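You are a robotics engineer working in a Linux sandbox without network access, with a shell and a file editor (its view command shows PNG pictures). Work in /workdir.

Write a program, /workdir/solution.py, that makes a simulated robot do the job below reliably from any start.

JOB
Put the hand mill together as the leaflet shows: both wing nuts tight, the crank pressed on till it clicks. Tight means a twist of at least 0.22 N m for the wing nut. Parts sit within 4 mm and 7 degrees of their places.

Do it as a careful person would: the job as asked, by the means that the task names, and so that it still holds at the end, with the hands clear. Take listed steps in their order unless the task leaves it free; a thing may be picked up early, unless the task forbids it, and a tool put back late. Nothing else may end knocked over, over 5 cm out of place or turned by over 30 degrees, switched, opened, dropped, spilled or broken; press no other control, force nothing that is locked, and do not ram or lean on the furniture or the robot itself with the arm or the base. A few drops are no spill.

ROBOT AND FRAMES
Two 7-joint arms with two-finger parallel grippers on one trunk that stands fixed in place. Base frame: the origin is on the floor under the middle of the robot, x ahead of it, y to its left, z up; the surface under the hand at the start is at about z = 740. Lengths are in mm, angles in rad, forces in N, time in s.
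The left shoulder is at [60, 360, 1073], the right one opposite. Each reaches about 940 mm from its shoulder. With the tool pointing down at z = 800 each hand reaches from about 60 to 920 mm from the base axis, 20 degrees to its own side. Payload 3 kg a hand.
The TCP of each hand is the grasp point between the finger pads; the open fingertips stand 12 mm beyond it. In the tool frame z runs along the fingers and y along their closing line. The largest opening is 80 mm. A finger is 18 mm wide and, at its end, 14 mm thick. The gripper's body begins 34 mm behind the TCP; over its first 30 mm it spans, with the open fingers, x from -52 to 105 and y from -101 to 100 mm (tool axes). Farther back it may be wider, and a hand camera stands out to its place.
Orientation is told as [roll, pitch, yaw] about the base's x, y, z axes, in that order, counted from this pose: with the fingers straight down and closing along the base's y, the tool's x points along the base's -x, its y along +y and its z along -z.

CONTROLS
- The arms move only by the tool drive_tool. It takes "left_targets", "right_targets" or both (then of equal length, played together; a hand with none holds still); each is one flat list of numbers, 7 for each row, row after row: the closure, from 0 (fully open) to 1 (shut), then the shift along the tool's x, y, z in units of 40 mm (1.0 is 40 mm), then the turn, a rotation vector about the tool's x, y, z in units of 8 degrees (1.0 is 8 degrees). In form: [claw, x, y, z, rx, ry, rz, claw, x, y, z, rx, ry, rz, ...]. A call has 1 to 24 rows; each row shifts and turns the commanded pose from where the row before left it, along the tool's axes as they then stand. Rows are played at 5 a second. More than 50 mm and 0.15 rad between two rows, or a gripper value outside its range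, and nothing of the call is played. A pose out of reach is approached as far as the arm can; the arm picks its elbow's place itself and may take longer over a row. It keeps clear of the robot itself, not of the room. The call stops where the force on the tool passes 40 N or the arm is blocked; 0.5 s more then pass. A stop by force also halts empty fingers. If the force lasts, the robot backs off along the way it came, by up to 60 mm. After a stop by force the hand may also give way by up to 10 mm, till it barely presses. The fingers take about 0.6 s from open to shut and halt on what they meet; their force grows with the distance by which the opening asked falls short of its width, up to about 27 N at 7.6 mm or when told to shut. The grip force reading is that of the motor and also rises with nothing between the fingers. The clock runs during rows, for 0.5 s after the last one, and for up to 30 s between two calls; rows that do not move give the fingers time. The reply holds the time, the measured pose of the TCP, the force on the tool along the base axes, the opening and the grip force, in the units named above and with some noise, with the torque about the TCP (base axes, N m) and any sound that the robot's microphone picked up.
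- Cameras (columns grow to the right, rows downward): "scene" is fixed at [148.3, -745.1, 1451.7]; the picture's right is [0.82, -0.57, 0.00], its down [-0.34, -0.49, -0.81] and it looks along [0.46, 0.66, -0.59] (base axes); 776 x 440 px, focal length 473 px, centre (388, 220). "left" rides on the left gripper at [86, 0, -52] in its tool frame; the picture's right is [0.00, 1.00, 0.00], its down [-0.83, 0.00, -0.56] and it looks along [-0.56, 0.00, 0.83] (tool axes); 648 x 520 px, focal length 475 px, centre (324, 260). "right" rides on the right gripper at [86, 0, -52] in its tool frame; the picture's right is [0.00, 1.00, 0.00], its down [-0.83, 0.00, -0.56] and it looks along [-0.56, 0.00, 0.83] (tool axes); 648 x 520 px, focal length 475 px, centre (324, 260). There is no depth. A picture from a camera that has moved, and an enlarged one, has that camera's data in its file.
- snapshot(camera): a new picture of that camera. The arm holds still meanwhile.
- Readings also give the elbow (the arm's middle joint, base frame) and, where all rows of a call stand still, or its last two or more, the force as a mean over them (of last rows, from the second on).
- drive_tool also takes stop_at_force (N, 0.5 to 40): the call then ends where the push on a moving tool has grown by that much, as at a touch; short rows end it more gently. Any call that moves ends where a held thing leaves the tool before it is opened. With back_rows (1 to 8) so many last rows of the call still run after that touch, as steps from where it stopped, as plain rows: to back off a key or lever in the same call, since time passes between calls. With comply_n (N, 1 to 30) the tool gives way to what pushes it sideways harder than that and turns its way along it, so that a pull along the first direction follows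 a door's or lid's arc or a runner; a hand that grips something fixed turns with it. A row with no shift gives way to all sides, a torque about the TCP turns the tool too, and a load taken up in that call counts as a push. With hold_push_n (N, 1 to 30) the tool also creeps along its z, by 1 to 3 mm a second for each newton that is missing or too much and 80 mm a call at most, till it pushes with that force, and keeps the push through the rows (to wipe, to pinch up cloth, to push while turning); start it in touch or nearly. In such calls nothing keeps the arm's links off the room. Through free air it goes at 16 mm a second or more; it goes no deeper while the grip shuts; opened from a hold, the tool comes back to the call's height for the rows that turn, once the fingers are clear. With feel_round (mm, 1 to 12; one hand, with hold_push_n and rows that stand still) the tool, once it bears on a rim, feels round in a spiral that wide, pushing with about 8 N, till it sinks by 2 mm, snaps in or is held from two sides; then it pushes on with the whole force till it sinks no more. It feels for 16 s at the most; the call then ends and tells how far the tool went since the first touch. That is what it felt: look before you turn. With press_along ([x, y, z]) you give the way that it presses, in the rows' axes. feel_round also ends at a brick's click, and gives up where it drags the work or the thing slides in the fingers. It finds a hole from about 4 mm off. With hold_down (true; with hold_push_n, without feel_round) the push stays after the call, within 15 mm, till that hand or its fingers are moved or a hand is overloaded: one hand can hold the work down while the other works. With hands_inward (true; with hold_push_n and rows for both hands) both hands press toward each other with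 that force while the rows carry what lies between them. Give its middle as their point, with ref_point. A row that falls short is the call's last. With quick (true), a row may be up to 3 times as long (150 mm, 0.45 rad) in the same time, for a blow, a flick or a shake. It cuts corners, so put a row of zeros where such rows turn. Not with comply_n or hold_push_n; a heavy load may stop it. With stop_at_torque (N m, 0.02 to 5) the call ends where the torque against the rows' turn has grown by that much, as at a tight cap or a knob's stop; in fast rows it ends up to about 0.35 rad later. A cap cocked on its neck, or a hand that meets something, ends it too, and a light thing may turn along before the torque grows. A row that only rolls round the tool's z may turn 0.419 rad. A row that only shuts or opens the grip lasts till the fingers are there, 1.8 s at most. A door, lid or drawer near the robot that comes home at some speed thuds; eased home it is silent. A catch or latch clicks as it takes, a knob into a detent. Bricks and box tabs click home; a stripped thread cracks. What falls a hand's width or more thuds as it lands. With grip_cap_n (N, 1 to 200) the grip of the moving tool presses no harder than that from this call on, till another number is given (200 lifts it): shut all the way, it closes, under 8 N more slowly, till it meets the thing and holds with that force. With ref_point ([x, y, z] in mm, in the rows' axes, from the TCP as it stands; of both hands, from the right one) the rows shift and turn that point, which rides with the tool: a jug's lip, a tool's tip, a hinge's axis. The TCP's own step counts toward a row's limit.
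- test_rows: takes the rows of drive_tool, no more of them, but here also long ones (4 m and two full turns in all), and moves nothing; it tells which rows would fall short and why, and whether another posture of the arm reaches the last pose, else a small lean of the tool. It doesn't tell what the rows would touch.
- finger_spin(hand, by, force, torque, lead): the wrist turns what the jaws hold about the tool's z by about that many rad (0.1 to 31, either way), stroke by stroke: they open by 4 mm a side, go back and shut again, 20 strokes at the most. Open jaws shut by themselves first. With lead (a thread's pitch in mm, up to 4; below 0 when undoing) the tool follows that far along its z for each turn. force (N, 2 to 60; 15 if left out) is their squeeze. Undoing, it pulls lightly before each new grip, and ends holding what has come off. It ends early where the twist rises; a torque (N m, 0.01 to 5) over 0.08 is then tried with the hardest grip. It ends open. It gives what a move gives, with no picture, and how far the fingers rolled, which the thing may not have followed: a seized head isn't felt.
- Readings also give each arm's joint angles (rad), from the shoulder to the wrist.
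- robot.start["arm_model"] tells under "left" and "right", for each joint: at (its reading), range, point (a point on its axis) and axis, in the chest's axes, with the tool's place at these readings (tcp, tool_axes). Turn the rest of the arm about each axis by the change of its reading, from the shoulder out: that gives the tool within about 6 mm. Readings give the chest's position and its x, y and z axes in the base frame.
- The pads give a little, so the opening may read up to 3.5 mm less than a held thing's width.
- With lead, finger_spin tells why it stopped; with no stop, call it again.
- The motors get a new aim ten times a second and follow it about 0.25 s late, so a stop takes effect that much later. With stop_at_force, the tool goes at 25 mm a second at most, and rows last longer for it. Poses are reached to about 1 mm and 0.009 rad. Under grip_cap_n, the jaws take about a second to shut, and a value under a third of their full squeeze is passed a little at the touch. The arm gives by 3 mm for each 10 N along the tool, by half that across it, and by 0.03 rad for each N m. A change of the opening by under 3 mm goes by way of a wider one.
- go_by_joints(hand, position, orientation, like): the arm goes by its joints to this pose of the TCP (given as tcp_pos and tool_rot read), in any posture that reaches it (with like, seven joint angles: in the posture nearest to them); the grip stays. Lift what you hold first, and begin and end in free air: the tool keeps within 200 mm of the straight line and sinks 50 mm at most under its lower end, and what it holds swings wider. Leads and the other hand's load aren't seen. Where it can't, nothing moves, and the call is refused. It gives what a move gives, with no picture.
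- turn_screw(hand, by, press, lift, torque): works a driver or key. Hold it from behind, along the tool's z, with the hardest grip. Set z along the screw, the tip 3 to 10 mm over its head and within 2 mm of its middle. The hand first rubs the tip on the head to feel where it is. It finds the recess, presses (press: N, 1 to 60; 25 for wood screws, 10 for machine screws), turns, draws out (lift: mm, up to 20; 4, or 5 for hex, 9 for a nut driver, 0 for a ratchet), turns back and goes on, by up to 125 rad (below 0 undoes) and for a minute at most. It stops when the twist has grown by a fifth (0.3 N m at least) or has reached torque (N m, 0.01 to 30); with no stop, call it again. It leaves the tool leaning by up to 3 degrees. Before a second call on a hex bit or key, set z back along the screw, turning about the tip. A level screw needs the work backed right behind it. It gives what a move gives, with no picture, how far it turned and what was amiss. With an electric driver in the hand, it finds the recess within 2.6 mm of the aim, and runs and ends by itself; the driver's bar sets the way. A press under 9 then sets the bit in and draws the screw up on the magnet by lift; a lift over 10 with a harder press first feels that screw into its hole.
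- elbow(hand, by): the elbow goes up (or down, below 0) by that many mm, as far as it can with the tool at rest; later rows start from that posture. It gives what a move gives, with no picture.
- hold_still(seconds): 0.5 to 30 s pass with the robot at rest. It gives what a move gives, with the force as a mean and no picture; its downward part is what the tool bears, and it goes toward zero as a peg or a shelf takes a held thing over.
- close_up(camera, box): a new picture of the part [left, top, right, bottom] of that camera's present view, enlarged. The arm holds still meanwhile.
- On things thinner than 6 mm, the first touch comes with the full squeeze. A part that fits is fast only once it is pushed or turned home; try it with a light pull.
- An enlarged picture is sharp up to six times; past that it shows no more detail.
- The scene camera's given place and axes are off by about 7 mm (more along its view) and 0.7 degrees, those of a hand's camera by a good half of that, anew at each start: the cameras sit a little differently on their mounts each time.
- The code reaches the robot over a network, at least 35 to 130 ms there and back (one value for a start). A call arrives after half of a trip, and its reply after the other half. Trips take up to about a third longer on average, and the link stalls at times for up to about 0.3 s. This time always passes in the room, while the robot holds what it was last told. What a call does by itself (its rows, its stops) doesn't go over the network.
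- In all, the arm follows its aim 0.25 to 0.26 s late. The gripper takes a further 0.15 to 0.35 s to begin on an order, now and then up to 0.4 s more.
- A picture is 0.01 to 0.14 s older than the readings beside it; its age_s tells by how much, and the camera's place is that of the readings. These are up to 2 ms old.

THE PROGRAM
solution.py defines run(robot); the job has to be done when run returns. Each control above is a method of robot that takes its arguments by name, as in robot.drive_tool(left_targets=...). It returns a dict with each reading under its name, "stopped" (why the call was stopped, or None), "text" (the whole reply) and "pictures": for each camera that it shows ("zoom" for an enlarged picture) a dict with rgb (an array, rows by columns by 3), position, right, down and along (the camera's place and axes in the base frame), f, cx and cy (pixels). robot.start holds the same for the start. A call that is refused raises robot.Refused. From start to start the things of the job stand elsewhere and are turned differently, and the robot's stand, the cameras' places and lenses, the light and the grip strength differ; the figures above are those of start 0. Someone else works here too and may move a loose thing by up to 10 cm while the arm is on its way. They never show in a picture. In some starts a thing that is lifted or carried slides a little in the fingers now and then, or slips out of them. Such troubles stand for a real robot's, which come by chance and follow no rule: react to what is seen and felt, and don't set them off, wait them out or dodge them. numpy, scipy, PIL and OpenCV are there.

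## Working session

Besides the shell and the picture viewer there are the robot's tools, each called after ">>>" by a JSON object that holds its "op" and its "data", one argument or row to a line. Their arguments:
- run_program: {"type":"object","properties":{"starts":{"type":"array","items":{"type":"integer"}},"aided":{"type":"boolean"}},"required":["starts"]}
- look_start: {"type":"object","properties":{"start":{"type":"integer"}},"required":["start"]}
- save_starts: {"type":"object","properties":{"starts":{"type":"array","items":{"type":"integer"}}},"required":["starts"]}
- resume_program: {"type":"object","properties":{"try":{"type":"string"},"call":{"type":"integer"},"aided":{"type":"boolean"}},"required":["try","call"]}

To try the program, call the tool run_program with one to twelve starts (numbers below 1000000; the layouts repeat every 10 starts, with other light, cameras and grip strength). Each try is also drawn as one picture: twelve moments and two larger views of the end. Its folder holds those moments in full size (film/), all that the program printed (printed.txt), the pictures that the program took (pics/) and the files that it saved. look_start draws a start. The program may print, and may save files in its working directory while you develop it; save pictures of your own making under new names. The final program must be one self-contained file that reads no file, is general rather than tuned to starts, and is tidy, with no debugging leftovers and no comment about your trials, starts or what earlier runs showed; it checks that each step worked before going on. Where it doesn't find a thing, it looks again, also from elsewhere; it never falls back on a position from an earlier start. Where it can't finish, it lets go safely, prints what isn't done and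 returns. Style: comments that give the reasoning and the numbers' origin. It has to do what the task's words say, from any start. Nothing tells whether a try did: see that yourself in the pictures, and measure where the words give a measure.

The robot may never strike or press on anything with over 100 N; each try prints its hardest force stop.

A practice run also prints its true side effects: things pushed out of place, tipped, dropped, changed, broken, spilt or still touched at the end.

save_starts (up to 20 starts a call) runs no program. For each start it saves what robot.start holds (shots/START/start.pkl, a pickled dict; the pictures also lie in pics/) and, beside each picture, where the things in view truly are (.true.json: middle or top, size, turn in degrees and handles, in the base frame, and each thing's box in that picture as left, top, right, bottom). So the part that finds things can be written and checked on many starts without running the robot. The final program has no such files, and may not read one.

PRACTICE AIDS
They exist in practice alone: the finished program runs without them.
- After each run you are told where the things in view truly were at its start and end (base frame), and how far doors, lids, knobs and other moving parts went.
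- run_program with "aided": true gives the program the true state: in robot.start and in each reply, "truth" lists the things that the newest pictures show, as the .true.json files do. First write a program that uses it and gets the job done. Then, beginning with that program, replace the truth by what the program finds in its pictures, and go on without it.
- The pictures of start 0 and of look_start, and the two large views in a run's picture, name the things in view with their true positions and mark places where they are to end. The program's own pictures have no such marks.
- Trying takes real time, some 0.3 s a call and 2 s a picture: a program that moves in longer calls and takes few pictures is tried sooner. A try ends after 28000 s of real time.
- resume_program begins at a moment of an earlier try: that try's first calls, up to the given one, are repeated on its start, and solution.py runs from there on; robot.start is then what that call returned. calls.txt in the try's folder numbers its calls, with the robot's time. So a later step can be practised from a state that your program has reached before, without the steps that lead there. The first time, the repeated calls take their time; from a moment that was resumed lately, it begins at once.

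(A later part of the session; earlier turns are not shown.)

```bash
cd /workdir && cat src/25_parts.py src/27_grips.py
```

```text
# ----------------------------------------------------------------------------
# The mill and its parts.  Sizes were measured in enlarged pictures.
# The mill's frame lies in the middle of its flange: y along the studs, z up.
# A part's frame has y along its axis; it goes on towards -y.
# ----------------------------------------------------------------------------
AXIS_HEIGHT = 140  # of the mill's axis over the table
STUD_X = 60
NECK_Y, NECK_TOP = -48, 52.2
UPRIGHT = turn(X * np.pi / 2)  # stands a part's axis on end


def mill_shape():
    shape = Shape().turned(ORIGIN, Y, [
        (7.3, -109.8), (15, -109.8), (15, -91.4), (26, -91.4), (26, -6), (45.8, -6), (45.8, 0),
        (19, 0), (19, -85), (7.3, -85), (7.3, -109.8)])
    shape.rod((0, NECK_Y, 0), Z, 23, 5, NECK_TOP, bore=17.3)
    for side in (-1, 1):
        shape.rod((side * STUD_X, 0, 0), Y, 3, -2, 59)
        shape.box((side * 40, -8, -11), (side * 72, -0.3, 11), edges=False)
    shape.turned((0, -39, 0), Z, [(32, -129), (18, -105), (15, -70), (19, -20)], edges=False)
    return shape.box((-45, -84, -AXIS_HEIGHT), (45, 6, -129), edges=False)


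def auger_shape():
    shape = Shape().turned(ORIGIN, Y, [
        (0, 0), (3.3, 0), (5.5, 2.2), (5.5, 17.3), (6.9, 19.3), (6.9, 47), (13.9, 47), (13.9, 50), (0, 50)])
    shape.rod(ORIGIN, Y, 17, 53, 127, edges=False)  # stands for the helix, whose turn is not known
    return shape.turned(ORIGIN, Y, [(0, 127), (18, 127), (18, 130), (7.9, 130), (7.9, 163.7), (5.6, 166), (0, 166)])


def eared_shape():
    shape = Shape().rod(ORIGIN, Y, 45, -3.5, 3.5, bore=20)
    for side in (-1, 1):
        shape.rod((side * STUD_X, 0, 0), Y, 10.6, -3.5, 3.5, bore=3.5)
        shape.box((side * 40, -3.4, -6), (side * 55, 3.4, 6), edges=False)
    return shape


def hubbed_shape():
    shape = Shape().rod(ORIGIN, Y, 44, 0, 7, bore=8.4).paint("brass")
    return shape.turned(ORIGIN, Y, [(16, 7), (16, 28), (8.4, 28), (8.4, 7)])


def bridge_shape():
    shape = Shape("red").box((-55, 31, -9), (55, 37.9, 9)).rod(ORIGIN, Y, 9, 37, 42)
    for side in (-1, 1):
        shape.rod((side * STUD_X, 0, 0), Y, 10, 0, 38, bore=3.4)
    return shape


def nut_shape():
    shape = Shape("brass").rod(ORIGIN, Y, 7.5, 0, 9.5, bore=3.3)
    for side in (-1, 1):
        wing = [(5.1, 0.5), (17.7, 9.5), (17.7, 21), (11, 21), (5.1, 9.5)]
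        shape.slab([(0, y, side * r) for r, y in wing], 3.3)
    return shape


def crank_shape():
    shape = Shape().turned(ORIGIN, Y, [(0, 18), (5.8, 18), (5.8, 0), (13.2, 0), (13.2, 19), (10.3, 22), (0, 22)])
    shape.box((10, 6, -5), (98, 15, 5)).paint("wood")
    return shape.turned((95, 0, 0), Y, [(0, 15), (8.8, 15), (12.2, 29.5), (12.2, 75), (8.8, 85), (0, 85)])


def hopper_shape():
    return Shape().turned(ORIGIN, Y, [
        (14.3, 0), (16.8, 0), (16.8, 22), (54, 77.5), (54, 85), (50.4, 85), (50.4, 76), (14.3, 19), (14.3, 0)])


def leaflet_shape():
    shape = Shape().slab([(0, -211, 0), (0, 211, 0), (151, 211, 261), (151, -211, 261)], 3)
    return shape.box((0, -211, 0), (170, 211, 2), edges=False)


def hand_boxes(opening):
    """The hand as boxes (low, high) in its tool frame: pads, fingers, body, camera, wrist."""
    gap = opening / 2
    boxes = [((-9.5, gap, -12), (9.5, gap + 14.5, 12)), ((-11, gap, -34), (11, gap + 26, -12))]
    boxes += [((x0, -y1, z0), (x1, -y0, z1)) for (x0, y0, z0), (x1, y1, z1) in boxes]
    boxes += [((-26, -101, -64), (26, 101, -35)), ((-34, -102, -105), (34, 102, -64)), ((-53, -22, -84), (0, 22, -41)),
              ((68, -20, -78), (92, 20, -41)), ((92, -20, -78), (106, 20, -52)), ((30, -10, -102), (80, 10, -58)),
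              ((-46, -100, -150), (46, 100, -105)), ((-60, -60, -260), (60, 60, -150))]
    return np.array(boxes, float)


def hand_shape(opening, fingers_only=False):
    shape = Shape()
    for low, high in hand_boxes(opening)[:4 if fingers_only else None]:
        shape.box(low, high, edges=False)
    return shape


class Thing:
    """Something on the table.  Its rests are the poses it can lie in, each with the period of
    its looks as it is turned about the vertical."""

    def __init__(self, name, shape, *rests):
        self.name, self.shape, self.rests = name, shape, rests
        self.pose = None

    @property
    def middle(self):
        return apply(self.pose, self.shape.middle)

    @property
    def bottom(self):
        return apply(self.pose, self.shape.skin)[:, 2].min()

    def at(self, T):
        """A copy at another pose."""
        other = copy.copy(self)
        other.pose = T
        return other


def resting(height, axes=np.eye(3), period=2 * np.pi):
    return pose(Z * height, axes), period

# ----------------------------------------------------------------------------
# How each part lies, is gripped and goes on.
# ----------------------------------------------------------------------------
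class Grip:
    """The tool's pose in a part's frame, with the opening to come with and the width to be met.
    The part is mounted turned by roll about its axis; with no roll the grip only serves to move it."""

    def __init__(self, place, along, camera, opening, width, cost=0.0, roll=0.0):
        self.pose = pose(place, axes_from(along, camera))
        self.opening, self.width, self.cost, self.roll = opening, width, cost, roll


def leaning(angle, towards=-Y, down=-Z):
    return np.cos(angle) * down + np.sin(angle) * towards


def rolls(count, period=2 * np.pi):
    return [rolled(np.eye(4), angle) for angle in np.arange(count) * period / count]


BOTH = (-1, 1)


class Part(Thing):
    """A loose part.  Along its axis, counted from its home, it meets the mill at entry and is brought
    on to release (a stop up to leeway short of that will do), where the jaws open by slack.
    push is where its back is pushed home from there: (y, z, opening)."""
    side, push = "left", None
    twins = rolls(2)  # the turns that make no difference to it
    seats = rolls(1)  # the ways that it can sit on the mill
    falls = ()  # the further rests that it can come to when it falls
    watch = vec(0, 55, 0), np.pi / 2, 0.65, 350  # the other hand's view: target, heading, dip, reach
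    lift = 25  # straight up after a pick; that clears the rack's slots
    force = 5  # ends the sliding on; a good fit takes 1 to 2 N

    def __init__(self, name, shape, home, grips, *rests):
        super().__init__(name, shape, *rests)
        itself = Room([self.at(np.eye(4))], -np.inf)
        self.home, self.grips = home, [grip for grip in grips if itself.gap(grip.pose, grip.opening) > 0.5]
        self.on_mill = self.done = False
        self.last_seen = self.taken_from = None

    def grips_as_it_lies(self):
        return self.grips

    def lost(self):
        self.last_seen, self.pose, self.on_mill = self.at(self.pose), None, False


class Auger(Part):
    twins, entry, release, leeway, slack, push, force = rolls(24), 132, 30, 12, 14, (166, 0, 0), 8

    def __init__(self):
        # Held at its last flight, so that most of it is in the housing when the fingers get there.
        grips = [Grip((0, 118, 0), leaning(lean), Y, 60, 36, abs(lean - 0.35)) for lean in (0.2, 0.35, 0.5)]
        grips += [Grip((0, y, 1), leaning(lean), way * Y, 55, 35, 1, None)
                  for y in (70, 110) for lean in (-0.8, -0.4, 0, 0.4, 0.8) for way in BOTH]
        super().__init__("auger", auger_shape(), pose((0, -132, 0)), grips, resting(18))


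def in_rack(height):
    return resting(height, turn(-Z * 0.5), 1.0)


def face_pinch(y, spot, lean, way, opening):
    """A grip on a plate's faces, that far round from its top.  The hand has to lean to stretch
    to the rack, but the farther the spot is from the top, the more the plate is apt to swing."""
    return Grip((34 + 4 * spot) * leaning(spot, -X, Z) + Y * y, leaning(lean, X), way * X, opening, 7,
                spot - 0.3 + abs(lean - 0.7), 0 if way < 0 else None)


class EaredPlate(Part):
    # It is let go early, as the finger behind it needs room.
    entry, release, leeway, slack, push = 59.5, 36, 8, 8, (3.5, 0, 44)
    twins = [T @ pose(ORIGIN, turn(Z * flip)) for T in rolls(2) for flip in (0, np.pi)]
    falls = resting(45, turn(Y * 0.61)), resting(3.5, UPRIGHT, np.pi)  # on its rim and an ear, or flat

    def __init__(self):
        grips = [face_pinch(0, spot, lean, way, 35) for way in BOTH
                 for spot, lean in ((0.3, 0.7), (0.3, 0.3), (0.3, -0.1), (0.95, 0.55), (0.95, 1.2))]
        for spot, lean in itertools.product((0, -0.5, 0.5, -1, 1), (0, -0.45, -0.75, 0.5)):  # between bore and rim
            out, round_ = turn(Y * spot) @ Z, turn(Y * spot) @ X
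            grips.append(Grip(31.4 * out + 10 * Y, leaning(lean, round_, -Y), round_, 36, 27, 1, None if lean else np.pi))
        super().__init__("eared plate", eared_shape(), pose((0, 3.5, 0)), grips, in_rack(47.4))


class HubbedPlate(Part):
    twins, entry, release, leeway, slack, push = rolls(24), 27, 16.5, 2.5, 5, (28, 11, 0)
    falls = resting(28, UPRIGHT.T, 0.1), resting(0, UPRIGHT, 0.1), resting(44)  # on its hub, face or rim

    def __init__(self):
        grips = [face_pinch(3.5, 0.3, 0.7, way, 25) for way in BOTH]
        grips += [Grip((0, 23, 0), leaning(lean, Z, -Y), Z, 50, 32, 1, None if lean else 0) for lean in (0, -0.5, 0.55)]
        super().__init__("hubbed plate", hubbed_shape(), pose((0, 7, 0)), grips, in_rack(46.4))


class Bridge(Part):
    # The far boss has a long lever on the fingers, hence the low force.
    entry, release, leeway, slack, push, force = 52.5, 8, 20, 8, (42, 0, 0), 4

    def __init__(self):
        # By a boss: behind the bar there is no room for a finger on the mill.
        grips = [Grip((side * STUD_X, 17, 5), leaning(lean), Y, 40, 19, lean + 0.2 * side)
                 for side in BOTH for lean in (0.17, 0.35, 0.5)]
        grips += [Grip((side * STUD_X, 19, 6), leaning(lean), way * Y, 36, 19, 1, None)
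                  for side in BOTH for way in BOTH for lean in (-0.8, -0.5, 0, 0.5, 0.8)]
        grips += [Grip((x, 34.5, 6), leaning(lean, X), way * X, 30, 7, 1, None)
                  for x in (-30, 30) for way in BOTH for lean in (-0.8, -0.5, 0, 0.5, 0.8)]
        super().__init__("bridge", bridge_shape(), pose((0, 7, 0)), grips, resting(10))


class WingNut(Part):
    # It slides on till the thread begins, 6.5 mm from its seat; the thread's pitch is 1 mm.
    entry, release, leeway, slack, lift, force = 14.5, 3.5, 4.5, 13, 5, 4
    thread, seats = 6.5, rolls(6, np.pi)
    span = 48  # the opening that lets the fingers pass its wings
    # On its hub's side, where it can roll till a wing touches, or on both wings.
    falls = (*(resting(7.5, turn(Y * roll)) for roll in (1.23, 1.57, 1.91)),
             resting(10.9, turn(-X * 0.47) @ turn(Y * np.pi / 2)))

    def __init__(self, side):
        # By the hub, with the wings between the fingers; or across the wings, when it lies on its side.
        grips = [Grip((0, 14, 0), -Y, Z, 30, 14), Grip((10.4, 9.6, 0), -X, Y, 52, 35, 1, -np.pi / 2)]
        for roll, lean in itertools.product((-0.34, 0, 0.34), (0, 0.4)):
            up = turn(Y * roll) @ X
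            grips.append(Grip(5.7 * up + 15 * Y, leaning(lean, -Y, -up), Y, 52, 35, 1, -np.pi / 2 - roll))
        # Right under a stud, the hand gets no nearer than to the outer wing.
        grips += [Grip((0, 21, 18), leaning(lean, -Z, -Y), way * Z, 20, 3.3, 3, None)
                  for lean in (0.3, 0.55) for way in BOTH]
        super().__init__("wing nut", nut_shape(), pose((side * STUD_X, 45, 0)), grips, resting(0, UPRIGHT, np.pi))
        self.watch = vec(side * STUD_X, 60, 0), np.pi / 2, 0.8, 330

    def grips_as_it_lies(self):
        """It is small enough to be taken from any side, as it must be from under the mill."""
        grips = list(self.grips)
        for yaw, lean in itertools.product(np.arange(24) * np.pi / 12, (-0.55, -0.5, 0, 0.45, 0.8)):
            axes = turn(Z * yaw) @ turn(Y * lean) @ FINGERS_DOWN
            width = np.ptp(apply(self.pose, self.shape.skin) @ axes[:, 1])
            # As a last resort the camera goes down to the table and the fingers' very ends take it.
            last = lean < -0.5
            place = vec(*self.middle[:2], self.bottom + 15) - last * width / 4 * turn(Z * yaw) @ X
            camera, closing, along, place = (inverse(self.pose) @ pose(place, axes))[:3].T
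            askew = 3 * (1 - np.abs(closing).max())  # then it turns as the fingers shut
            grips.append(Grip(place, along, camera, width + 13, width, 1 + askew + last, None))
        return grips


class Crank(Part):
    # Its catch takes at 5 to 10 N.
    side, twins, entry, release, leeway, slack, force = "right", rolls(1), 18, -6, 12, 16, 14
    watch = vec(20, -140, 0), -0.84, 0.84, 380
    seats = rolls(24)

    def __init__(self):
        # By the handle, whichever side is up.  The lean keeps the hand off the crank's arm when that hangs down.
        grips = [Grip((95, 58, 4 * up), leaning(0.42, down=-up * Z), Y, 45, 23.5, 0, roll)
                 for up, roll in ((1, 0), (-1, np.pi))]
        grips += [Grip((x, 10.5, 3 * up), leaning(lean, X, -up * Z), way * X, 35, 9, 1, None)
                  for x in (45, 65) for up in BOTH for way in BOTH for lean in (-0.8, -0.4, 0, 0.4, 0.8)]
        super().__init__("crank", crank_shape(), pose((0, -114, 0), turn(Z * np.pi)), grips,
                         resting(12.7), resting(12.7, turn(Y * np.pi)))


class Hopper(Part):
    side, twins, entry, release, leeway, slack = "right", rolls(24), 25.5, 0, 8, 17
    watch = vec(0, NECK_Y, 60), -0.97, 0.65, 330
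    seats = [np.eye(4), *(T @ pose((0, 0, -4), turn(X * 0.5)) for T in rolls(8))]  # home, or caught askew in the neck
    falls = resting(15.1, turn(X * 0.447)),  # on its side

    def __init__(self):
        # Its mouth is wider than the jaws, so it is pinched at the rim; on its side, also by the spout.
        grips = [Grip((0, 88, 52), -Y, -way * X, 20, 3.2, 0.2 * (way < 0)) for way in (1, -1)]
        grips += [Grip((0, 8, 6), leaning(lean, Y), way * Y, 50, 33.6, 1, None) for lean, way in ((0.1, -1), (0.45, 1))]
        grips += [Grip((0, 90, 52), leaning(side * 0.6, X, -Y), way * X, 20, 3.2, 2, None) for side in BOTH for way in BOTH]
        super().__init__("hopper", hopper_shape(), pose((0, NECK_Y, 26.5), UPRIGHT), grips, resting(0, UPRIGHT, 0.1))
```

```bash
cd /workdir && cat src/30_arm.py src/50_room.py
```

```text
# ----------------------------------------------------------------------------
# The arms.
# ----------------------------------------------------------------------------
EMPTY = 1.5  # jaws shut on nothing read under this; the thinnest grip, on the hopper's rim, reads 3


class Setback(Exception):
    """A step did not work out; it may be tried again."""


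def swing_and_twist(axes, middle):
    """Splits tool axes into a lean away from straight down and a yaw within pi of middle."""
    lean = np.cross(-Z, axes[:, 2])
    lean = unit(lean) * np.arctan2(norm(lean), -axes[2, 2])
    flat = turn(-lean) @ axes @ FINGERS_DOWN
    return lean, middle + wrap(np.arctan2(flat[1, 0], flat[0, 0]) - middle)


def hand_axes(lean, yaw):
    return turn(lean) @ turn(Z * yaw) @ FINGERS_DOWN


class Arm:
    def __init__(self, robot, side, readings):
        self.robot, self.side, self.readings = robot, side, readings
        self.sign = 1 if side == "left" else -1
        self.easy_yaw = -1.1 * self.sign  # the last joint's range reaches 2.6 rad to both sides of it
        self.shoulder = readings["chest position"] + vec(*readings["arm_model"][side]["point"][0]) @ readings["chest axes"]
        self.camera = Camera(readings["pictures"][side])
        self.closure = 1 - min(self.opening, 80) / 80
        self.held = self.grip = self.hold = None  # a part, the grip on it, its pose in the tool frame
        self.heard = ""

    def reading(self, name):
        return np.array(self.readings[f"{self.side}_{name}"], float)

    @property
    def tool(self):
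        axes = Rotation.from_euler("xyz", self.reading("tool_rot")).as_matrix() @ FINGERS_DOWN
        return pose(self.reading("tcp_pos"), axes)

    @property
    def opening(self):
        return float(self.reading("opening"))

    def carrying(self, T):
        """The tool's pose that has the held part at T."""
        return T @ inverse(self.hold)

    def strain(self, tool):
        """How awkward a pose is: by its lean, the last joint's range, and the stretch to the wrist,
        which lies 210 mm behind the TCP and gets about 800 mm from the shoulder."""
        lean, yaw = swing_and_twist(tool[:3, :3], self.easy_yaw)
        stretch = norm(backed(tool, 210)[:3, 3] - self.shoulder)
        return norm(lean) / 2 + 3 * max(abs(yaw - self.easy_yaw) - 2.4, 0) + max(stretch - 770, 0) / 20

    def numbers(self, poses):
        steps = [inverse(a) @ b for a, b in zip(poses, poses[1:])]
        return [float(n) for step in steps
                for n in (self.closure, *step[:3, 3] / 40, *turn_vector(step[:3, :3]) / np.radians(8))]

    def follow(self, poses, **options):
        """Plays one row for each pose; False if it was stopped on the way."""
        numbers = self.numbers([self.tool, *poses])
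        for first in range(0, len(numbers), 24 * 7):
            reply = self.robot.drive_tool(**{f"{self.side}_targets": numbers[first:first + 24 * 7]}, **options)
            self.readings.update(reply)
            self.heard += " ".join(re.findall("heard: .*", reply["text"]))
            if self.held:
                self.held.pose = self.tool @ self.hold
                if self.opening < EMPTY:
                    part, self.held = self.held, None
                    part.lost()
                    raise Setback(f"the {part.name} slipped out of the fingers")
            if reply["stopped"]:
                return False
        return True

    def path(self, goals, step):
        """Poses along straight lines through the goals.  Lean and yaw are blended each by itself:
        the shortest turn between two poses can lead through the wrist's stretched position."""
        poses = []
        for start, goal in zip([self.tool, *goals], goals):
            (lean0, yaw0), (lean1, yaw1) = (swing_and_twist(T[:3, :3], self.easy_yaw) for T in (start, goal))
            if abs(wrap(yaw1 - yaw0)) < 0.6:
                yaw1 = yaw0 + wrap(yaw1 - yaw0)
            way = goal[:3, 3] - start[:3, 3]
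            if not norm(way) < 2000:
                raise Setback("a goal lies far beyond the arm's reach")
            count = int(np.ceil(max(norm(way) / step, np.hypot(norm(lean1 - lean0), yaw1 - yaw0) / 0.11) - 1e-6))
            poses += [pose(start[:3, 3] + s * way, hand_axes(lean0 + s * (lean1 - lean0), yaw0 + s * (yaw1 - yaw0)))
                      for s in np.arange(1, count + 1) / max(count, 1)]
        return poses

    def reaches(self, poses):
        some = poses[::-int(np.ceil(len(poses) / 24))][::-1]
        reply = self.robot.test_rows(**{f"{self.side}_targets": self.numbers([self.tool, *some])})
        return "every row is in reach" in reply["text"]

    def move(self, *goals, step=15, **options):
        return self.follow(self.path(goals, step), **options)

    def settle(self, goal, near=0.4):
        """The arm lands about 1 mm and 0.005 rad off its aim, so the rest is made up by the reading."""
        for _ in range(5):
            error = inverse(self.tool) @ goal
            shift, twist = error[:3, 3], turn_vector(error[:3, :3])
            better = self.tool @ nudge(np.r_[0.8 * shift, 0.7 * twist * (norm(twist) > 0.004)])
            if (norm(shift) < near and norm(twist) < 0.006) or not self.move(better, step=5, stop_at_force=6):
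                break

    def jaws(self, opening, **options):
        self.closure = 1 - opening / 80
        self.follow([self.tool], **options)

    def force(self):
        """The force on the tool, as a mean over three rows at rest."""
        self.follow([self.tool] * 3)
        return self.reading("force")

    def twist(self, axis):
        """The torque on the tool about an axis; one reading is noisy by 0.025 N m."""
        torques = [self.reading("torque") @ axis]
        for _ in range(3):
            self.follow([self.tool])
            torques.append(self.reading("torque") @ axis)
        return float(np.mean(torques))


# ----------------------------------------------------------------------------
# Keeping clear.
# ----------------------------------------------------------------------------
class Room:
    """The table and the things that a hand, and what it carries, must keep clear of."""

    def __init__(self, things, table):
        self.points = np.vstack([np.zeros((0, 3)), *(apply(thing.pose, thing.shape.skin) for thing in things)])
        self.tree = cKDTree(self.points)
        self.table = table

    def gap(self, tool, opening):
        boxes = hand_boxes(opening)
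        near = apply(inverse(tool), self.points[self.tree.query_ball_point(backed(tool, 110)[:3, 3], 200)])
        beyond = np.maximum(np.maximum(boxes[:, :1] - near, near - boxes[:, 1:]), 0)
        heights = self.heights(tool, opening)
        heights[[0, 2]] += 4  # the pads have to come close to the table for flat things
        return min(np.sqrt((beyond ** 2).sum(2).min(initial=1e4)), heights.min())

    def heights(self, tool, opening):
        return tool[2, 3] - self.table + (hand_boxes(opening) * tool[2, :3]).min(1).sum(1)

    def off_the_table(self, tool, opening):
        """The tool's pose, raised if the hand would come within 1.2 mm of the table."""
        return shifted(tool, Z * max(1.2 - self.heights(tool, opening).min(), 0))

    def gap_of(self, thing, T):
        """The gap between a thing at pose T and the other things."""
        return min(self.tree.query(apply(T, thing.shape.skin), distance_upper_bound=100)[0].min(), 100)

    def gap_of_arm(self, arm, tool):
        gap = self.gap(tool, arm.opening)
        if arm.held:
            T = tool @ arm.hold
            gap = min(gap, self.gap_of(arm.held, T), arm.held.at(T).bottom - self.table + 10)
        return gap

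    def routes(self, arm, goal):
        """Ways to a goal, the best first: out along the fingers, up, across, down and in.
        Coming within 25 mm of something counts as a detour, and touching rules a way out."""
        start = arm.tool
        least = min(6, self.gap_of_arm(arm, start) - 1, self.gap_of_arm(arm, goal) - 1)
        ways = [[goal]]
        for out, into, rise in itertools.product((0, 100), (0, 100), (0, 50, 100, 170, 250)):
            a, b = backed(start, out), backed(goal, into)
            level = max(a[2, 3], b[2, 3]) + rise
            ways.append([a, shifted(a, Z * (level - a[2, 3])), shifted(b, Z * (level - b[2, 3])), b, goal])
        waiting = []
        for length, way in sorted(((sum(map(distance, [start, *way], way)), way) for way in ways), key=first):
            while waiting and waiting[0][0] <= length:
                yield waiting.pop(0)[1]
            poses, cost, gap = [], length, least
            for tool in arm.path(way, 12):
                gap = self.gap_of_arm(arm, tool)
                if gap < least:
                    break
                cost += 0.3 * max(25 - gap, 0) ** 2
                # Near things each step is a row; in free air three of them are, which is 180 mm a second.
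                if gap < 40 or len(poses) < 2 or not fits_a_row(poses[-2], tool):
                    poses.append(tool)
                else:
                    poses[-1] = tool
            if gap >= least:
                waiting = sorted([*waiting, (cost, poses)], key=first)
        yield from (poses for _, poses in waiting)


def first(items):
    return items[0]


def fits_a_row(A, B):
    return distance(A, B) < 37 and turn_between(A, B) < 0.13
```

```bash
cd /workdir && cat src/40_vision.py
```

```text
# ----------------------------------------------------------------------------
# Seeing: things are found by their silhouettes in colour, then measured by their edges.
# ----------------------------------------------------------------------------
CAMERA = pose((86, 0, -52), axes_from((-0.5614, 0, 0.8276), Y))  # a hand's camera in its tool frame
CAMERA_DIP = 0.975  # of its view below the level, when the fingers point down


class Camera:
    """What is learnt about a hand's camera: how it really sits, and the table's colour in it."""

    def __init__(self, picture):
        self.f, self.size = picture["f"], vec(*picture["rgb"].shape[1::-1])
        self.mount = np.eye(4)
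        self.table_colour = None

    def box_round(self, tool, point, radius):
        """The part of the picture that shows a ball round a point, for an enlargement."""
        q = apply(inverse(tool @ CAMERA @ self.mount), point)
        half = self.size / 2 * np.clip(2 * radius * self.f / q[2] / self.size[1], 1 / 6, 1)
        middle = np.clip(q[:2] / q[2] * self.f + self.size / 2, half, self.size - half)
        return [int(n) for n in (*middle - half, *middle + half)]


def viewpoint(target, heading, dip, reach):
    """The tool's pose whose camera looks at target from reach mm away."""
    axes = turn(Z * heading) @ turn(Y * (dip - CAMERA_DIP)) @ FINGERS_DOWN
    return pose(target - axes @ (CAMERA[:3, 3] + reach * CAMERA[:3, 2]), axes)


def ramp(value, low, high):
    return np.clip((value - low) / (high - low), 0, 1)


class View:
    def __init__(self, picture, camera, blinds):
        axes = np.column_stack([picture[name] for name in ("right", "down", "along")])
        self.given = squared_up(pose(picture["position"], axes))
        self.camera, self.blinds = camera, blinds  # blinds: the hands, which hide things
        self.jitter = np.eye(4)  # the arm's reading is off by a few tenths of a mm in each posture
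        self.f, self.centre = picture["f"], vec(picture["cx"], picture["cy"]) - 0.5
        # In logarithms a shadow or a colour cast is a mere offset.
        self.log = cv2.GaussianBlur(np.log(np.asarray(picture["rgb"], np.float32) + 10), (0, 0), 0.8)
        self.size = vec(*self.log.shape[1::-1])

    @property
    def pose(self):
        return self.given @ self.camera.mount @ self.jitter

    def project(self, points):
        q = apply(inverse(self.pose), points)
        return q[..., :2] / np.maximum(q[..., 2:], 1) * self.f + self.centre

    def on_level(self, pixels, z):
        T = self.pose
        pixels = np.asarray(pixels, float)
        rays = np.concatenate([(pixels - self.centre) / self.f, np.ones_like(pixels[..., :1])], -1) @ T[:3, :3].T
        return T[:3, 3] + rays * (z - T[2, 3]) / np.minimum(rays[..., 2:], -1e-6)

    def inside(self, pixels, border=0):
        return np.all((pixels >= border) & (pixels <= self.size - 1 - border), -1)

    def lumps(self, thing):
        return [(colour, self.project(apply(thing.pose, corners))) for colour, corners in thing.shape.lumps]

    def covered(self, things, grow=5):
        """The pixels on these things or on a hand."""
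        mask = np.zeros(self.log.shape[:2], np.uint8)
        for thing in [*things, *self.blinds]:
            for (_, corners), (_, pixels) in zip(thing.shape.lumps, self.lumps(thing)):
                if apply(inverse(self.pose) @ thing.pose, corners)[:, 2].min() > 10:
                    fill(mask, pixels)
        return cv2.dilate(mask, np.ones((grow, grow), np.uint8)) > 0

    def colours(self):
        """For each colour a map from 0 to 1.  The table is the yardstick: against it steel and
        paper are 0.3 to 0.5 less warm, the bridge 0.8 redder, brass 0.6 and light wood 0.15 yellower."""
        red, green, blue = np.moveaxis(self.log, 2, 0)
        tones = np.dstack([red - green, green - blue, (red + green + blue) / 3])
        if self.camera.table_colour is None:
            ahead = self.on_level(np.dstack(np.indices(red.shape)[::-1]), TABLE_GUESS)
            self.camera.table_colour = np.median(tones[in_work_area(ahead) & ~self.covered([])], 0)
        warm, yellow, light = np.moveaxis(tones - self.camera.table_colour, 2, 0)
        plain = ramp(warm, 0.4, 0.25)
        return {"grey": ramp(-warm - yellow, 0.08, 0.2), "red": 1 - plain,
                "brass": ramp(yellow, 0.22, 0.36) * plain,
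                "wood": ramp(yellow + 0.15 * light, 0.07, 0.16) * plain}

    def edge_points(self, thing, others):
        """The thing's edges that are in sight: places, pixels, normals in the picture."""
        eye = self.pose[:3, 3]
        spacing = max(thing.shape.size / 70, 3 * norm(thing.middle - eye) / self.f)
        places, tangents, outs = thing.shape.outline(apply(inverse(thing.pose), eye), spacing)
        # Lifted a little off their own surface, so that it does not hide them.
        lifted, tangents = apply(thing.pose, places + 0.25 * outs), tangents @ thing.pose[:3, :3].T
        places = apply(thing.pose, places)
        pixels = self.project(places)
        seen = self.inside(pixels, 5)
        for other in [thing, *others, *self.blinds]:
            back = inverse(other.pose)
            seen[seen] = ~other.shape.hides(apply(back, lifted[seen]), apply(back, eye))
        along = unit(self.project(places + 0.01 * tangents) - pixels)
        return places[seen], pixels[seen], along[seen] @ [[0, -1], [1, 0]]

    def steps(self, pixels, normals, reach):
        """The four strongest colour steps along each normal: offsets in pixels, and weights."""
        offsets = np.arange(-reach - 2, reach + 3, dtype=np.float32)
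        profile = 0
        for aside in (-3, -1.5, 0, 1.5, 3):
            where = (pixels + aside * normals @ [[0, 1], [-1, 0]])[:, None] + normals[:, None] * offsets[:, None]
            profile = profile + cv2.remap(self.log, where.astype(np.float32), None, cv2.INTER_LINEAR,
                                          borderMode=cv2.BORDER_REPLICATE) / 5
        slope = (profile[:, 2:] - profile[:, :-2]) / 2
        grey = slope.mean(2)
        # A change of hue counts more than one of brightness, which a shadow makes too.
        strength = np.sqrt(grey ** 2 + 6 * ((slope - grey[..., None]) ** 2).sum(2))
        before, here, after = strength[:, :-2], strength[:, 1:-1], strength[:, 2:]
        peak = np.where((here > before) & (here >= after), here, 0)
        fraction = 0.5 * (before - after) / np.minimum(before - 2 * here + after, -1e-9)
        best = np.argsort(-peak, 1)[:, :4]
        peak = np.take_along_axis(peak, best, 1)
        return (np.take_along_axis(offsets[2:-2] + np.clip(fraction, -0.5, 0.5), best, 1),
                peak ** 2 / (peak ** 2 + 0.035 ** 2))


def fill(mask, pixels):
    cv2.fillConvexPoly(mask, cv2.convexHull(np.round(pixels * 8).astype(np.int32)), 1, shift=3)


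# Where things can stand: between the table's near edge and its far one, and within the arms' reach.
TABLE_GUESS = 740


def in_work_area(points):
    return (points[..., 0] > 470) & (points[..., 0] < 1120) & (np.abs(points[..., 1]) < 720)


class Silhouettes:
    """Matches the silhouettes of a shape against the colours of a view, shrunk to a handy size."""

    def __init__(self, view, thing, known, table):
        self.view, self.thing = view, thing
        span = thing.shape.size * view.f / norm(view.on_level(view.centre, table) - view.pose[:3, 3])
        self.scale = min(1.0, 70 / span)
        self.span = span
        free = ~view.covered(known)
        self.pad = int(3 * span * self.scale) + 80
        # +1 on the colour, -1 off it, 0 where something hides the table or the picture ends.
        self.maps = {colour: np.pad(cv2.resize(((2 * view.colours[colour] - 1) * free).astype(np.float32), None,
                                               fx=self.scale, fy=self.scale, interpolation=cv2.INTER_AREA), self.pad)
                     for colour in {colour for colour, _ in thing.shape.lumps}}

    def match(self, T, reach):
        """Slides the silhouette of pose T by up to reach pixels.  Returns the best score, from 1
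        (its colours inside and none of them round it) down, and the pose for it."""
        thing = self.thing.at(T)
        lumps = [(colour, (pixels + 0.5) * self.scale - 0.5 + self.pad) for colour, pixels in self.view.lumps(thing)]
        every = np.vstack([pixels for _, pixels in lumps])
        low, high = np.floor(every.min(0)).astype(int) - 4, np.ceil(every.max(0)).astype(int) + 5
        reach = int(reach * self.scale) + 1
        if low.min() < reach or np.any(high + reach > next(iter(self.maps.values())).shape[::-1]):
            return -1.0, T
        masks = {colour: np.zeros((high - low)[::-1], np.uint8) for colour in self.maps}
        for colour, pixels in lumps:
            fill(masks[colour], pixels - low)
        layers = sum(masks.values())
        scores = 0
        for colour, mask in masks.items():
            inner = (mask > 0) & (layers == 1)
            ring = (cv2.dilate(mask, np.ones((7, 7), np.uint8)) > 0) & (layers == 0)
            kernel = (inner - ring * inner.sum() / max(ring.sum(), 1)) / (2 * max((layers == 1).sum(), 1))
            window = self.maps[colour][low[1] - reach:high[1] + reach, low[0] - reach:high[0] + reach]
            scores = scores + cv2.matchTemplate(window, kernel.astype(np.float32), cv2.TM_CCORR)
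        _, score, _, where = cv2.minMaxLoc(scores)
        middle = thing.middle
        moved = self.view.on_level(self.view.project(middle) + (vec(*where) - reach) / self.scale, middle[2])
        return score, shifted(T, moved - middle)

    def search(self, rests, table):
        """The best poses in each part of the picture that has some of the colour, best first."""
        cell = max(60, 0.6 * self.span)
        found = []
        main = self.maps[self.thing.shape.lumps[0][0]]
        for pixel in itertools.product(*(np.arange(cell / 2, end + cell / 2, cell) for end in self.view.size)):
            (u0, v0), (u1, v1) = (((vec(*pixel) + s * 0.7 * cell) * self.scale + self.pad).astype(int) for s in (-1, 1))
            if (main[v0:v1, u0:u1] > 0).sum() < 0.012 * (self.span * self.scale) ** 2:
                continue
            for rest, period in rests:
                middle = apply(rest, self.thing.shape.middle)
                spot = self.view.on_level(pixel, table + middle[2])
                if in_work_area(spot):
                    tries = [self.match(pose(spot, turn(Z * yaw)) @ shifted(rest, -middle), cell / 2)
                             for yaw in np.arange(0, period, np.pi / 12)]
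                    found += sorted(tries, key=lambda pair: -pair[0])[:2]
        found = [self.polish(T) for score, T in sorted(found, key=lambda pair: -pair[0])[:12] if score > 0.2]
        return [T for _, T in sorted(found, key=lambda pair: -pair[0])]

    def polish(self, T):
        """Tries finer turns at the place where the silhouette was found."""
        middle = apply(T, self.thing.shape.middle)
        return max((self.match(pose(middle, turn(Z * yaw)) @ shifted(T, -middle), 0.15 * self.span)
                    for yaw in np.linspace(-0.2, 0.2, 9)), key=lambda pair: pair[0])


class Loose:
    """A thing whose pose is to be fitted: it may shift and turn along the axes of frame, by about slack."""

    def __init__(self, thing, frame, slack):
        self.thing, self.frame, self.slack = thing, frame, slack


HELD_STILL = [1e-3] * 3 + [1e-5] * 3
JITTER = [0.3] * 3 + [0.0007] * 3
MOUNT = [4] * 3 + [0.01] * 3  # the cameras' given places are off by this much


def fit(views, loose, scales, others=(), cameras=()):
    """Moves the loose things, and the mounts of these cameras, till their edges lie on the colour
    steps in the views.  Each edge point is drawn to the steps within about scale mm, and the
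    scale is narrowed round by round.  Returns for each thing the share of its edges that was met."""
    slack = np.concatenate([item.slack for item in loose] + [JITTER] * len(views) + [MOUNT] * len(cameras))
    total = np.zeros(len(slack))
    things = [item.thing for item in loose]
    for view in views:
        view.jitter = np.eye(4)
    for scale in scales:
        rows, offsets, weights, owners, widths = [], [], [], [], []
        for (v, view), (t, item) in itertools.product(enumerate(views), enumerate(loose)):
            places, pixels, normals = view.edge_points(item.thing, [o for o in (*things, *others) if o is not item.thing])
            if len(places) < 4:
                continue
            q = apply(inverse(view.pose), places)
            pixel_mm = q[:, 2] / view.f
            width = np.maximum(scale, 0.6 * pixel_mm)
            offset, weight = view.steps(pixels, normals, int(3 * np.median(width / pixel_mm)) + 2)
            # How far an edge moves along its normal, in mm at its depth, as its place moves.
            slope = np.column_stack([normals, -(normals * q[:, :2]).sum(1) / q[:, 2]])
            local = slope @ view.pose[:3, :3].T @ item.frame[:3, :3]
            row = np.zeros((len(places), len(slack) // 6, 6))
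            row[:, t] = np.hstack([local, np.cross(apply(inverse(item.frame), places), local)])
            row[:, len(loose) + v] = -np.hstack([slope, np.cross(q, slope)])
            if view.camera in cameras:
                row[:, len(loose) + len(views) + cameras.index(view.camera)] = row[:, len(loose) + v]
            rows.append(row.reshape(len(places), -1))
            offsets.append(offset * pixel_mm[:, None])
            weights.append(weight)
            widths.append(width)
            owners.append(np.full(len(places), t))
        if not rows:
            return [0.0] * len(loose)
        rows, offsets, weights, owners, widths = map(np.concatenate, (rows, offsets, weights, owners, widths))
        change = np.zeros(len(slack))
        for _ in range(8):
            share = weights * np.exp(-0.5 * ((offsets - (rows @ change)[:, None]) / widths[:, None]) ** 2)
            share /= share.sum(1, keepdims=True) + 0.15  # the rest stands for "none of these"
            # Neighbouring points err alike, so each counts less than its own scatter would allow.
            trust = share / (0.4 + widths[:, None]) ** 2
            change = np.linalg.solve(rows.T @ (rows * trust.sum(1)[:, None]) + np.diag(slack ** -2.0),
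                                     rows.T @ (trust * offsets).sum(1) - total / slack ** 2)
        total += change
        changes = iter(nudge(six) for six in change.reshape(-1, 6))
        for item in loose:
            item.thing.pose = squared_up(item.frame @ next(changes) @ inverse(item.frame) @ item.thing.pose)
        for view in views:
            view.jitter = view.jitter @ next(changes)
        for camera in cameras:
            camera.mount = camera.mount @ next(changes)
    return [float(share[owners == t].sum() / max((owners == t).sum(), 20)) for t in range(len(loose))]
```

```bash
cd /workdir && cat src/60_bench.py
```

```text
# ----------------------------------------------------------------------------
# The bench: what is known of the things on it, and how they are found, picked up and put down.
# ----------------------------------------------------------------------------
HOVER = 70  # from this far back the grip's place is in the middle of the hand camera's picture
CLEAR = 3  # the least gap round a hand that grips; seeing and moving each err by about 1 mm
SEEN = 0.55  # share of its edges that must be met; a thing that is there has 0.65 to 0.9
# How far a fit may move a thing on the table: along x, y, z and about them.
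IN_PLACE, LEVEL, ASKEW = [2, 2, 0.7, 0.02, 0.02, 0.3], [20, 20, 0.7, 0.02, 0.02, 0.3], [20, 20, 5, 0.2, 0.2, 0.3]


def tilts(thing):
    """Poses of a thing as it would lean with one side or another raised."""
    middle = thing.middle
    poses = [pose(middle, turn(0.3 * way)) @ shifted(thing.pose, -middle) for way in (X, Y, -X, -Y)]
    return [shifted(T, Z * (thing.bottom - thing.at(T).bottom)) for T in poses]


class Bench:
    def __init__(self, robot):
        self.robot = robot
        readings = dict(robot.start)
        self.arms = {side: Arm(robot, side, readings) for side in ("left", "right")}
        self.table = TABLE_GUESS
        # The mill is screwed down with its studs to the left; the leaflet leans back, facing the robot.
        self.mill = Thing("mill", mill_shape(), resting(AXIS_HEIGHT, turn(-Z * 0.4), 0.8))
        self.leaflet = Thing("leaflet", leaflet_shape(), resting(0, turn(-Z * 0.6), 1.2))
        self.block = Thing("block", Shape("wood").box((-35, -35, 0), (35, 35, 20)), resting(0, period=np.pi / 2))
        self.rack = Thing("rack", Shape("wood").box((-53, -18, -47), (56, 84, -25)))  # in the eared plate's frame
        self.parts = [Auger(), EaredPlate(), HubbedPlate(), Bridge(), WingNut(-1), WingNut(1), Crank(), Hopper()]

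    def other(self, arm):
        return self.arms["right" if arm.side == "left" else "left"]

    def known(self, *but):
        things = self.mill, self.leaflet, self.block, self.rack, *self.parts
        return [thing for thing in things if thing.pose is not None and thing not in but]

    def hand(self, arm, fingers_only=False):
        return Thing("hand", hand_shape(arm.opening, fingers_only)).at(arm.tool)

    def room(self, arm, *but):
        return Room([*self.known(arm.held, *but), self.hand(self.other(arm))], self.table)

    def home(self, part, offset=0.0, roll=0.0):
        """A part's place on the mill, or a place that far out along its axis."""
        return rolled(self.mill.pose @ part.home @ pose(Y * offset), roll)

    # -- Moving ---------------------------------------------------------------
    def try_travel(self, arm, goal, then=()):
        """Goes to the goal if a clear way to it, and the poses after it, are in reach."""
        room = self.room(arm)
        if room.gap_of_arm(arm, goal) > 2:
            for poses in itertools.islice(room.routes(arm, goal), 3):
                if arm.reaches([*poses, *then] or [goal]):
                    if not arm.follow(poses):
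                        raise Setback(f"the {arm.side} arm was stopped on its way")
                    return True
        return False

    def travel(self, arm, goal):
        if not self.try_travel(arm, goal):
            self.park(self.other(arm))
            self.park(arm)
            if not self.try_travel(arm, goal):
                raise Setback(f"the {arm.side} arm has no clear way")

    def park(self, arm):
        """High over its own side of the table, in the middle of its reach."""
        return self.try_travel(arm, pose((560, 520 * arm.sign, self.table + 340), FINGERS_DOWN))

    # -- Looking --------------------------------------------------------------
    def view(self, arm, picture):
        return View(picture, arm.camera, [self.hand(arm, fingers_only=True), self.hand(self.other(arm))])

    def look(self, arm, point=None, radius=None):
        """A new view, enlarged round a point if one is given."""
        if point is None:
            return self.view(arm, self.robot.snapshot(camera=arm.side)["pictures"][arm.side])
        reply = self.robot.close_up(camera=arm.side, box=arm.camera.box_round(arm.tool, point, radius))
        return self.view(arm, reply["pictures"]["zoom"])

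    def looks(self, arm, viewpoints):
        """The views from those of the viewpoints that the arm can get to."""
        for tool in viewpoints:
            if self.try_travel(arm, tool):
                yield self.look(arm)

    def overviews(self, arm, near=None):
        """Viewpoints from four sides of a place, and then over the whole table, nearest first."""
        if near is not None:
            for heading, dip in ((0, 1.15), (-1.5, 0.85), (1.2, 0.85), (-2.8, 1.0)):
                yield viewpoint(vec(*near[:2], self.table), heading * arm.sign, dip, 400)
        spots = [vec(x, y * arm.sign, self.table) for x in (640, 860) for y in (-150, 100, 350, 570)]
        near = vec(700, 250 * arm.sign, self.table) if near is None else near
        for spot in sorted(spots, key=lambda spot: norm(spot - near)):
            yield viewpoint(spot, 0, 1.1, 480)

    def rate(self, view, thing, T, slack):
        """Fits a thing to one view, beginning at pose T.  Returns a score and the pose: silhouette
        and edges each add about 0.75 on the right thing and under 0.55 on a wrong one."""
        found = thing.at(T)
        share, = fit([view], [Loose(found, pose(found.middle), slack)], (4, 2.5, 1.5, 1, 0.6), self.known(thing))
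        return share + self.silhouettes(view, thing).match(found.pose, 0)[0], found.pose

    def silhouettes(self, view, thing):
        return Silhouettes(view, thing, self.known(thing, self.rack), self.table)

    def sight(self, view, thing, search=True):
        """Looks for a thing in a view, first where it was, and notes its pose if it is there."""
        best = (0, None) if thing.pose is None else self.rate(view, thing, thing.pose, IN_PLACE)
        if search and best[0] < 1.3:
            guesses = self.silhouettes(view, thing).search(thing.rests, self.table)[:4]
            best = max([best, *(self.rate(view, thing, T, LEVEL) for T in guesses)], key=first)
        if best[0] > 1.15:
            thing.pose = best[1]
        return best[0] > 1.15

    def hints(self, view, part):
        """The likeliest poses in a view of a part that may have fallen and lie anyhow."""
        guesses = self.silhouettes(view, part).search((*part.rests, *part.falls), self.table)
        guesses += [tilted for T in guesses[:2] for tilted in tilts(part.at(T))]
        fits = sorted((self.rate(view, part, T, ASKEW) for T in guesses), key=first, reverse=True)
        return [T for score, T in fits[:3] if score > 0.9]

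    def examine(self, arm, view, part):
        """Follows up a hint from two more sides, since one view tells little of how a part leans."""
        views, guesses = [view], self.hints(view, part)
        if not guesses:
            return False
        middle = part.at(guesses[0]).middle
        sides = (viewpoint(middle, heading * arm.sign, 0.85, 300) for heading in (-1.4, 0.2, -2.6, 1.2, -0.6))
        for view in itertools.islice(self.looks(arm, sides), 2):
            views.append(view)
            guesses += self.hints(view, part)
        return self.best_fit(part, guesses, pose(middle), [10] * 3 + [0.2] * 3, views) > SEEN

    def find(self, arm, part):
        strayed = part.last_seen is not None
        for looker in (arm, self.other(arm)):
            if not looker.held:
                looker.jaws(80)
                for view in self.looks(looker, self.overviews(looker, part.last_seen.middle if strayed else None)):
                    if self.examine(looker, view, part) if strayed else self.sight(view, part):
                        return
                self.park(looker)
        raise Setback(f"the {part.name} is not to be seen")

    def feel_mills_height(self, arm):
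        """Touches the rim of the mill's neck with the fingertips; returns how far it is from where it seemed."""
        def tool(height):
            return self.mill.pose @ pose((-20, NECK_Y, NECK_TOP + 12 + height), hand_axes(ORIGIN, arm.easy_yaw))

        arm.jaws(0)
        self.travel(arm, tool(12))
        arm.settle(tool(8), near=1)
        touched = not arm.move(tool(-8), step=2, stop_at_force=3)
        height = arm.tool[2, 3] - tool(0)[2, 3]
        arm.move(tool(30), step=8)
        arm.jaws(80)
        if not touched:
            raise Setback("the mill is not where it seemed")
        return height

    def find_mill(self, views):
        """Finds the mill, and learns from it how the cameras sit: seen from several sides, it can
        only be in one place.  Its height, which views from above tell least well, is felt."""
        more = (self.looks(arm, self.overviews(arm)) for arm in self.arms.values())
        if not any(self.sight(view, self.mill) for view in itertools.chain(views, *more)):
            raise Setback("the mill is not to be seen")
        views, middle = [], apply(self.mill.pose, (0, -25, 0))

        def refit(height_slack):
            loose = Loose(self.mill, self.mill.pose, [15, 15, height_slack, 0.002, 0.002, 0.1])
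            return fit(views, [loose], (6, 4, 2.5, 1.5, 1, 0.6), cameras=[arm.camera for arm in self.arms.values()])[0]

        for arm in (self.arms["right"], self.arms["left"]):
            self.park(self.other(arm))
            sides = (0.4, 0.5, 270), (-0.7, 0.9, 240), (-1.6, 0.55, 300), (-2.0, 0.75, 240), (-2.8, 0.8, 250)
            for view in self.looks(arm, (viewpoint(middle, heading * arm.sign, *rest) for heading, *rest in sides)):
                views.append(view)
                refit(6)
        self.mill.pose = shifted(self.mill.pose, Z * self.feel_mills_height(arm))
        if len(views) < 6 or refit(0.01) < SEEN:
            raise Setback("the mill could not be measured")
        self.table = self.mill.pose[2, 3] - AXIS_HEIGHT

    def survey(self):
        """Finds everything round the mill; the unmistakable things first, as they hide the others."""
        auger, eared, hubbed, bridge, *nuts, crank, hopper = self.parts
        for side, wanted in (("right", [self.leaflet, hopper, crank, self.block]),
                             ("left", [hubbed, eared, auger, bridge, *nuts])):
            arm = self.arms[side]
            self.park(self.other(arm))
            spots = [apply(self.mill.pose, (x, y * arm.sign, -AXIS_HEIGHT))
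                     for x, y in ((130, 260), (40, 150), (60, 400))]
            viewpoints = [viewpoint(spot, 0, 1.0, 490) for spot in spots]
            if side == "right":
                viewpoints.insert(0, viewpoint(apply(self.mill.pose, (330, -100, -60)), 0, 0.8, 560))
            for view in self.looks(arm, viewpoints):
                wanted = [thing for thing in wanted if not self.sight(view, thing)]
                if not wanted:
                    break
            for part in self.parts:
                if part in wanted:
                    self.find(arm, part)
        self.rack.pose = eared.pose

    def best_fit(self, part, guesses, frame, slack, views):
        """Fits a part from each guess and keeps the best; returns the share of its edges that was met.
        The mill is fitted along, held still: that takes out what is left of the cameras' errors."""
        fits = []
        for guess in guesses:
            loose = [Loose(part.at(guess), frame, slack), Loose(self.mill.at(self.mill.pose), self.mill.pose, HELD_STILL)]
            share, _ = fit(views, loose, (3, 2, 1.3, 0.8, 0.5, 0.4), self.known(part, self.mill))
            fits.append((share, loose[0].thing.pose))
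        share, T = max(fits, key=first)
        if share > SEEN:
            part.pose = T
        return share

    def measure(self, arm, views):
        """Measures how the held part sits in the fingers; False if it cannot be made out.
        It can swing between the pads, and slide down or out by more than one fit makes up."""
        part, slack = arm.held, [3, 1, 3, 0.05, 0.15, 0.05]
        before = part.pose
        share = self.best_fit(part, [before], arm.tool, slack, views)
        if share < 0.78 or distance(part.pose, before) > 3:
            slid = [shifted(before, by * way) for by in (6, 12, 18) for way in (-Z, arm.tool[:3, 2])]
            share = self.best_fit(part, [part.pose, *slid], arm.tool, slack, views)
        arm.hold = inverse(arm.tool) @ part.pose
        return share > SEEN

    # -- Picking up and putting down --------------------------------------------
    def holds(self, arm, part, room, to_mount):
        """The clear ways to grip a part where it lies, best first, as (cost, grip, the part's pose for it)."""
        ways = []
        for grip, twin in itertools.product(part.grips_as_it_lies(), part.twins):
            T = part.pose @ twin
            if (to_mount and grip.roll is None) or (T @ grip.pose)[2, 2] > -0.1:
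                continue
            tool = room.off_the_table(T @ grip.pose, grip.opening)
            if distance(tool, T @ grip.pose) > 5:
                continue
            passed = shifted(tool, Z * part.lift), *(backed(tool, by) for by in (0, 25, 50, HOVER))
            gaps = list(itertools.takewhile(lambda gap: gap > CLEAR, (room.gap(there, grip.opening) for there in passed)))
            if len(gaps) == len(passed):
                change = turn_between(T, self.home(part, 0, grip.roll or 0))
                ways.append((grip.cost + arm.strain(tool) + 0.6 * change * to_mount - min(*gaps, 20) / 15, grip, T))
        return sorted(ways, key=first)

    def hover(self, arm, part, to_mount):
        """Brings the open hand over a part and makes sure that it still lies there.  Returns the
        grip, or None if there is no way to grip it."""
        for _ in range(4):
            sure = False
            if part.pose is None:
                self.find(arm, part)
                # Found again where it was missed, it is merely hard to make out from over the grip.
                sure = part.last_seen is not None and norm(part.middle - part.last_seen.middle) < 4
            for _, grip, T in self.holds(arm, part, self.room(arm, part), to_mount)[:20]:
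                if abs(arm.opening - grip.opening) > 2:
                    arm.jaws(grip.opening)
                if self.try_travel(arm, backed(T @ grip.pose, HOVER), then=[T @ grip.pose]):
                    break
            else:
                return None
            part.pose = T
            if not (sure or self.sight(self.look(arm), part, search=False)):
                part.lost()
            elif distance(part.pose @ grip.pose, T @ grip.pose) < 8 and turn_between(T, part.pose) < 0.25:
                return grip
        raise Setback(f"the {part.name} keeps being elsewhere")

    def pick(self, arm, part, to_mount):
        """Picks a part up; False if there is no way to grip it."""
        self.put_back(arm)
        grip = self.hover(arm, part, to_mount)
        if not grip:
            return False
        tool = self.room(arm).off_the_table(part.pose @ grip.pose, grip.opening)
        arm.move(backed(tool, HOVER - 10), backed(tool, 35), step=12)
        arm.settle(backed(tool, 35), near=0.7)
        if arm.move(tool, step=5, stop_at_force=5):
            arm.settle(tool)
        if distance(arm.tool, tool) < 3:
            arm.jaws(0)
            if abs(arm.opening - grip.width) < 2.5 or (not to_mount and arm.opening > EMPTY):
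                arm.held, arm.grip, arm.hold = part, grip, inverse(arm.tool) @ part.pose
                part.taken_from = part.pose
                if arm.move(shifted(tool, Z * part.lift), step=5, stop_at_force=15):
                    return True
                arm.move(tool, step=5, stop_at_force=10)
        self.let_go(arm, grip.opening)
        raise Setback(f"the fingers did not get hold of the {part.name}")

    def let_go(self, arm, opening):
        arm.held = None
        arm.jaws(min(opening, 80))
        arm.move(backed(arm.tool, 50), step=8)

    def free_places(self, arm, part):
        """Poses for the held part on bare table, best first: with room round them, and turned so
        that the part is easily picked up for mounting."""
        room, own, grip = self.room(arm), self.arms[part.side], arm.grip
        lying = part.at(part.taken_from)
        centred = shifted(lying.pose, -vec(*lying.middle[:2], lying.bottom))
        spots = [apply(self.mill.pose, (x, y * own.sign - 60, -AXIS_HEIGHT))
                 for x, y in itertools.product(range(-40, 161, 40), range(230, 500, 40))]
        spots.sort(key=lambda spot: norm(spot - lying.middle) - 10 * room.gap_of(part, pose(spot) @ centred))
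        places = []
        for (rank, spot), yaw in itertools.product(enumerate(spots[:10]), np.arange(-4, 4) * np.pi / 4):
            there = part.at(pose(spot, turn(Z * yaw)) @ centred)
            tool = room.off_the_table(arm.carrying(there.pose), grip.opening)
            if min(room.gap_of(part, there.pose) - 10, room.gap(tool, grip.opening)) > CLEAR and not self.in_cranks_way(there):
                next_pick = [cost for cost, _, _ in self.holds(own, there, room, True)]
                places.append((rank / 5 + abs(yaw) / 2 + arm.strain(tool) + min(next_pick, default=10), there.pose))
        return [T for _, T in sorted(places, key=first)]

    def put_down(self, arm, places):
        """Sets the held part down at the first of these poses that it can be brought to."""
        part, leeway = arm.held, 6
        for T in places[:20]:
            if self.try_travel(arm, shifted(arm.carrying(T), Z * 35), then=[arm.carrying(T)]):
                self.measure(arm, [self.look(arm)])
                if arm.move(shifted(arm.carrying(T), Z * 26), step=5, stop_at_force=4):
                    arm.settle(shifted(arm.carrying(T), Z * 26), near=0.6)
                    arm.move(shifted(arm.carrying(T), -Z * 4), step=3, stop_at_force=3)
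                if part.pose[2, 3] < T[2, 3] + leeway:
                    self.let_go(arm, arm.grip.opening)
                    part.pose = shifted(T, (part.middle - part.at(T).middle) * (1, 1, 0))
                    return
                # Something may lie there.  An early touch at a second place too means that the part hangs low.
                arm.move(shifted(arm.tool, Z * 25), step=8)
                leeway = 40
        raise Setback(f"there is no place to put the {part.name} down")

    def put_back(self, arm):
        if arm.held:
            part = arm.held
            self.put_down(arm, [part.taken_from] * (part.last_seen is None) + self.free_places(arm, part))

    def set_aside(self, part):
        """Moves a part to a free place; if a neighbour keeps the hand from it, that one is moved."""
        own = self.arms[part.side]
        for arm in (own, self.other(own)):
            self.park(self.other(arm))
            if self.pick(arm, part, to_mount=False):
                return self.put_down(arm, self.free_places(arm, part))
            for neighbour in self.known(part):
                if (neighbour in self.parts[3:] and not neighbour.on_mill and distance(neighbour.pose, part.pose) < 250
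                        and self.holds(arm, part, self.room(arm, part, neighbour), False)
                        and self.pick(arm, neighbour, to_mount=False)):
                    self.put_down(arm, self.free_places(arm, neighbour))
                    raise Setback(f"the {neighbour.name} lay too close to the {part.name}")
        raise Setback(f"the {part.name} lies where it cannot be gripped")
```

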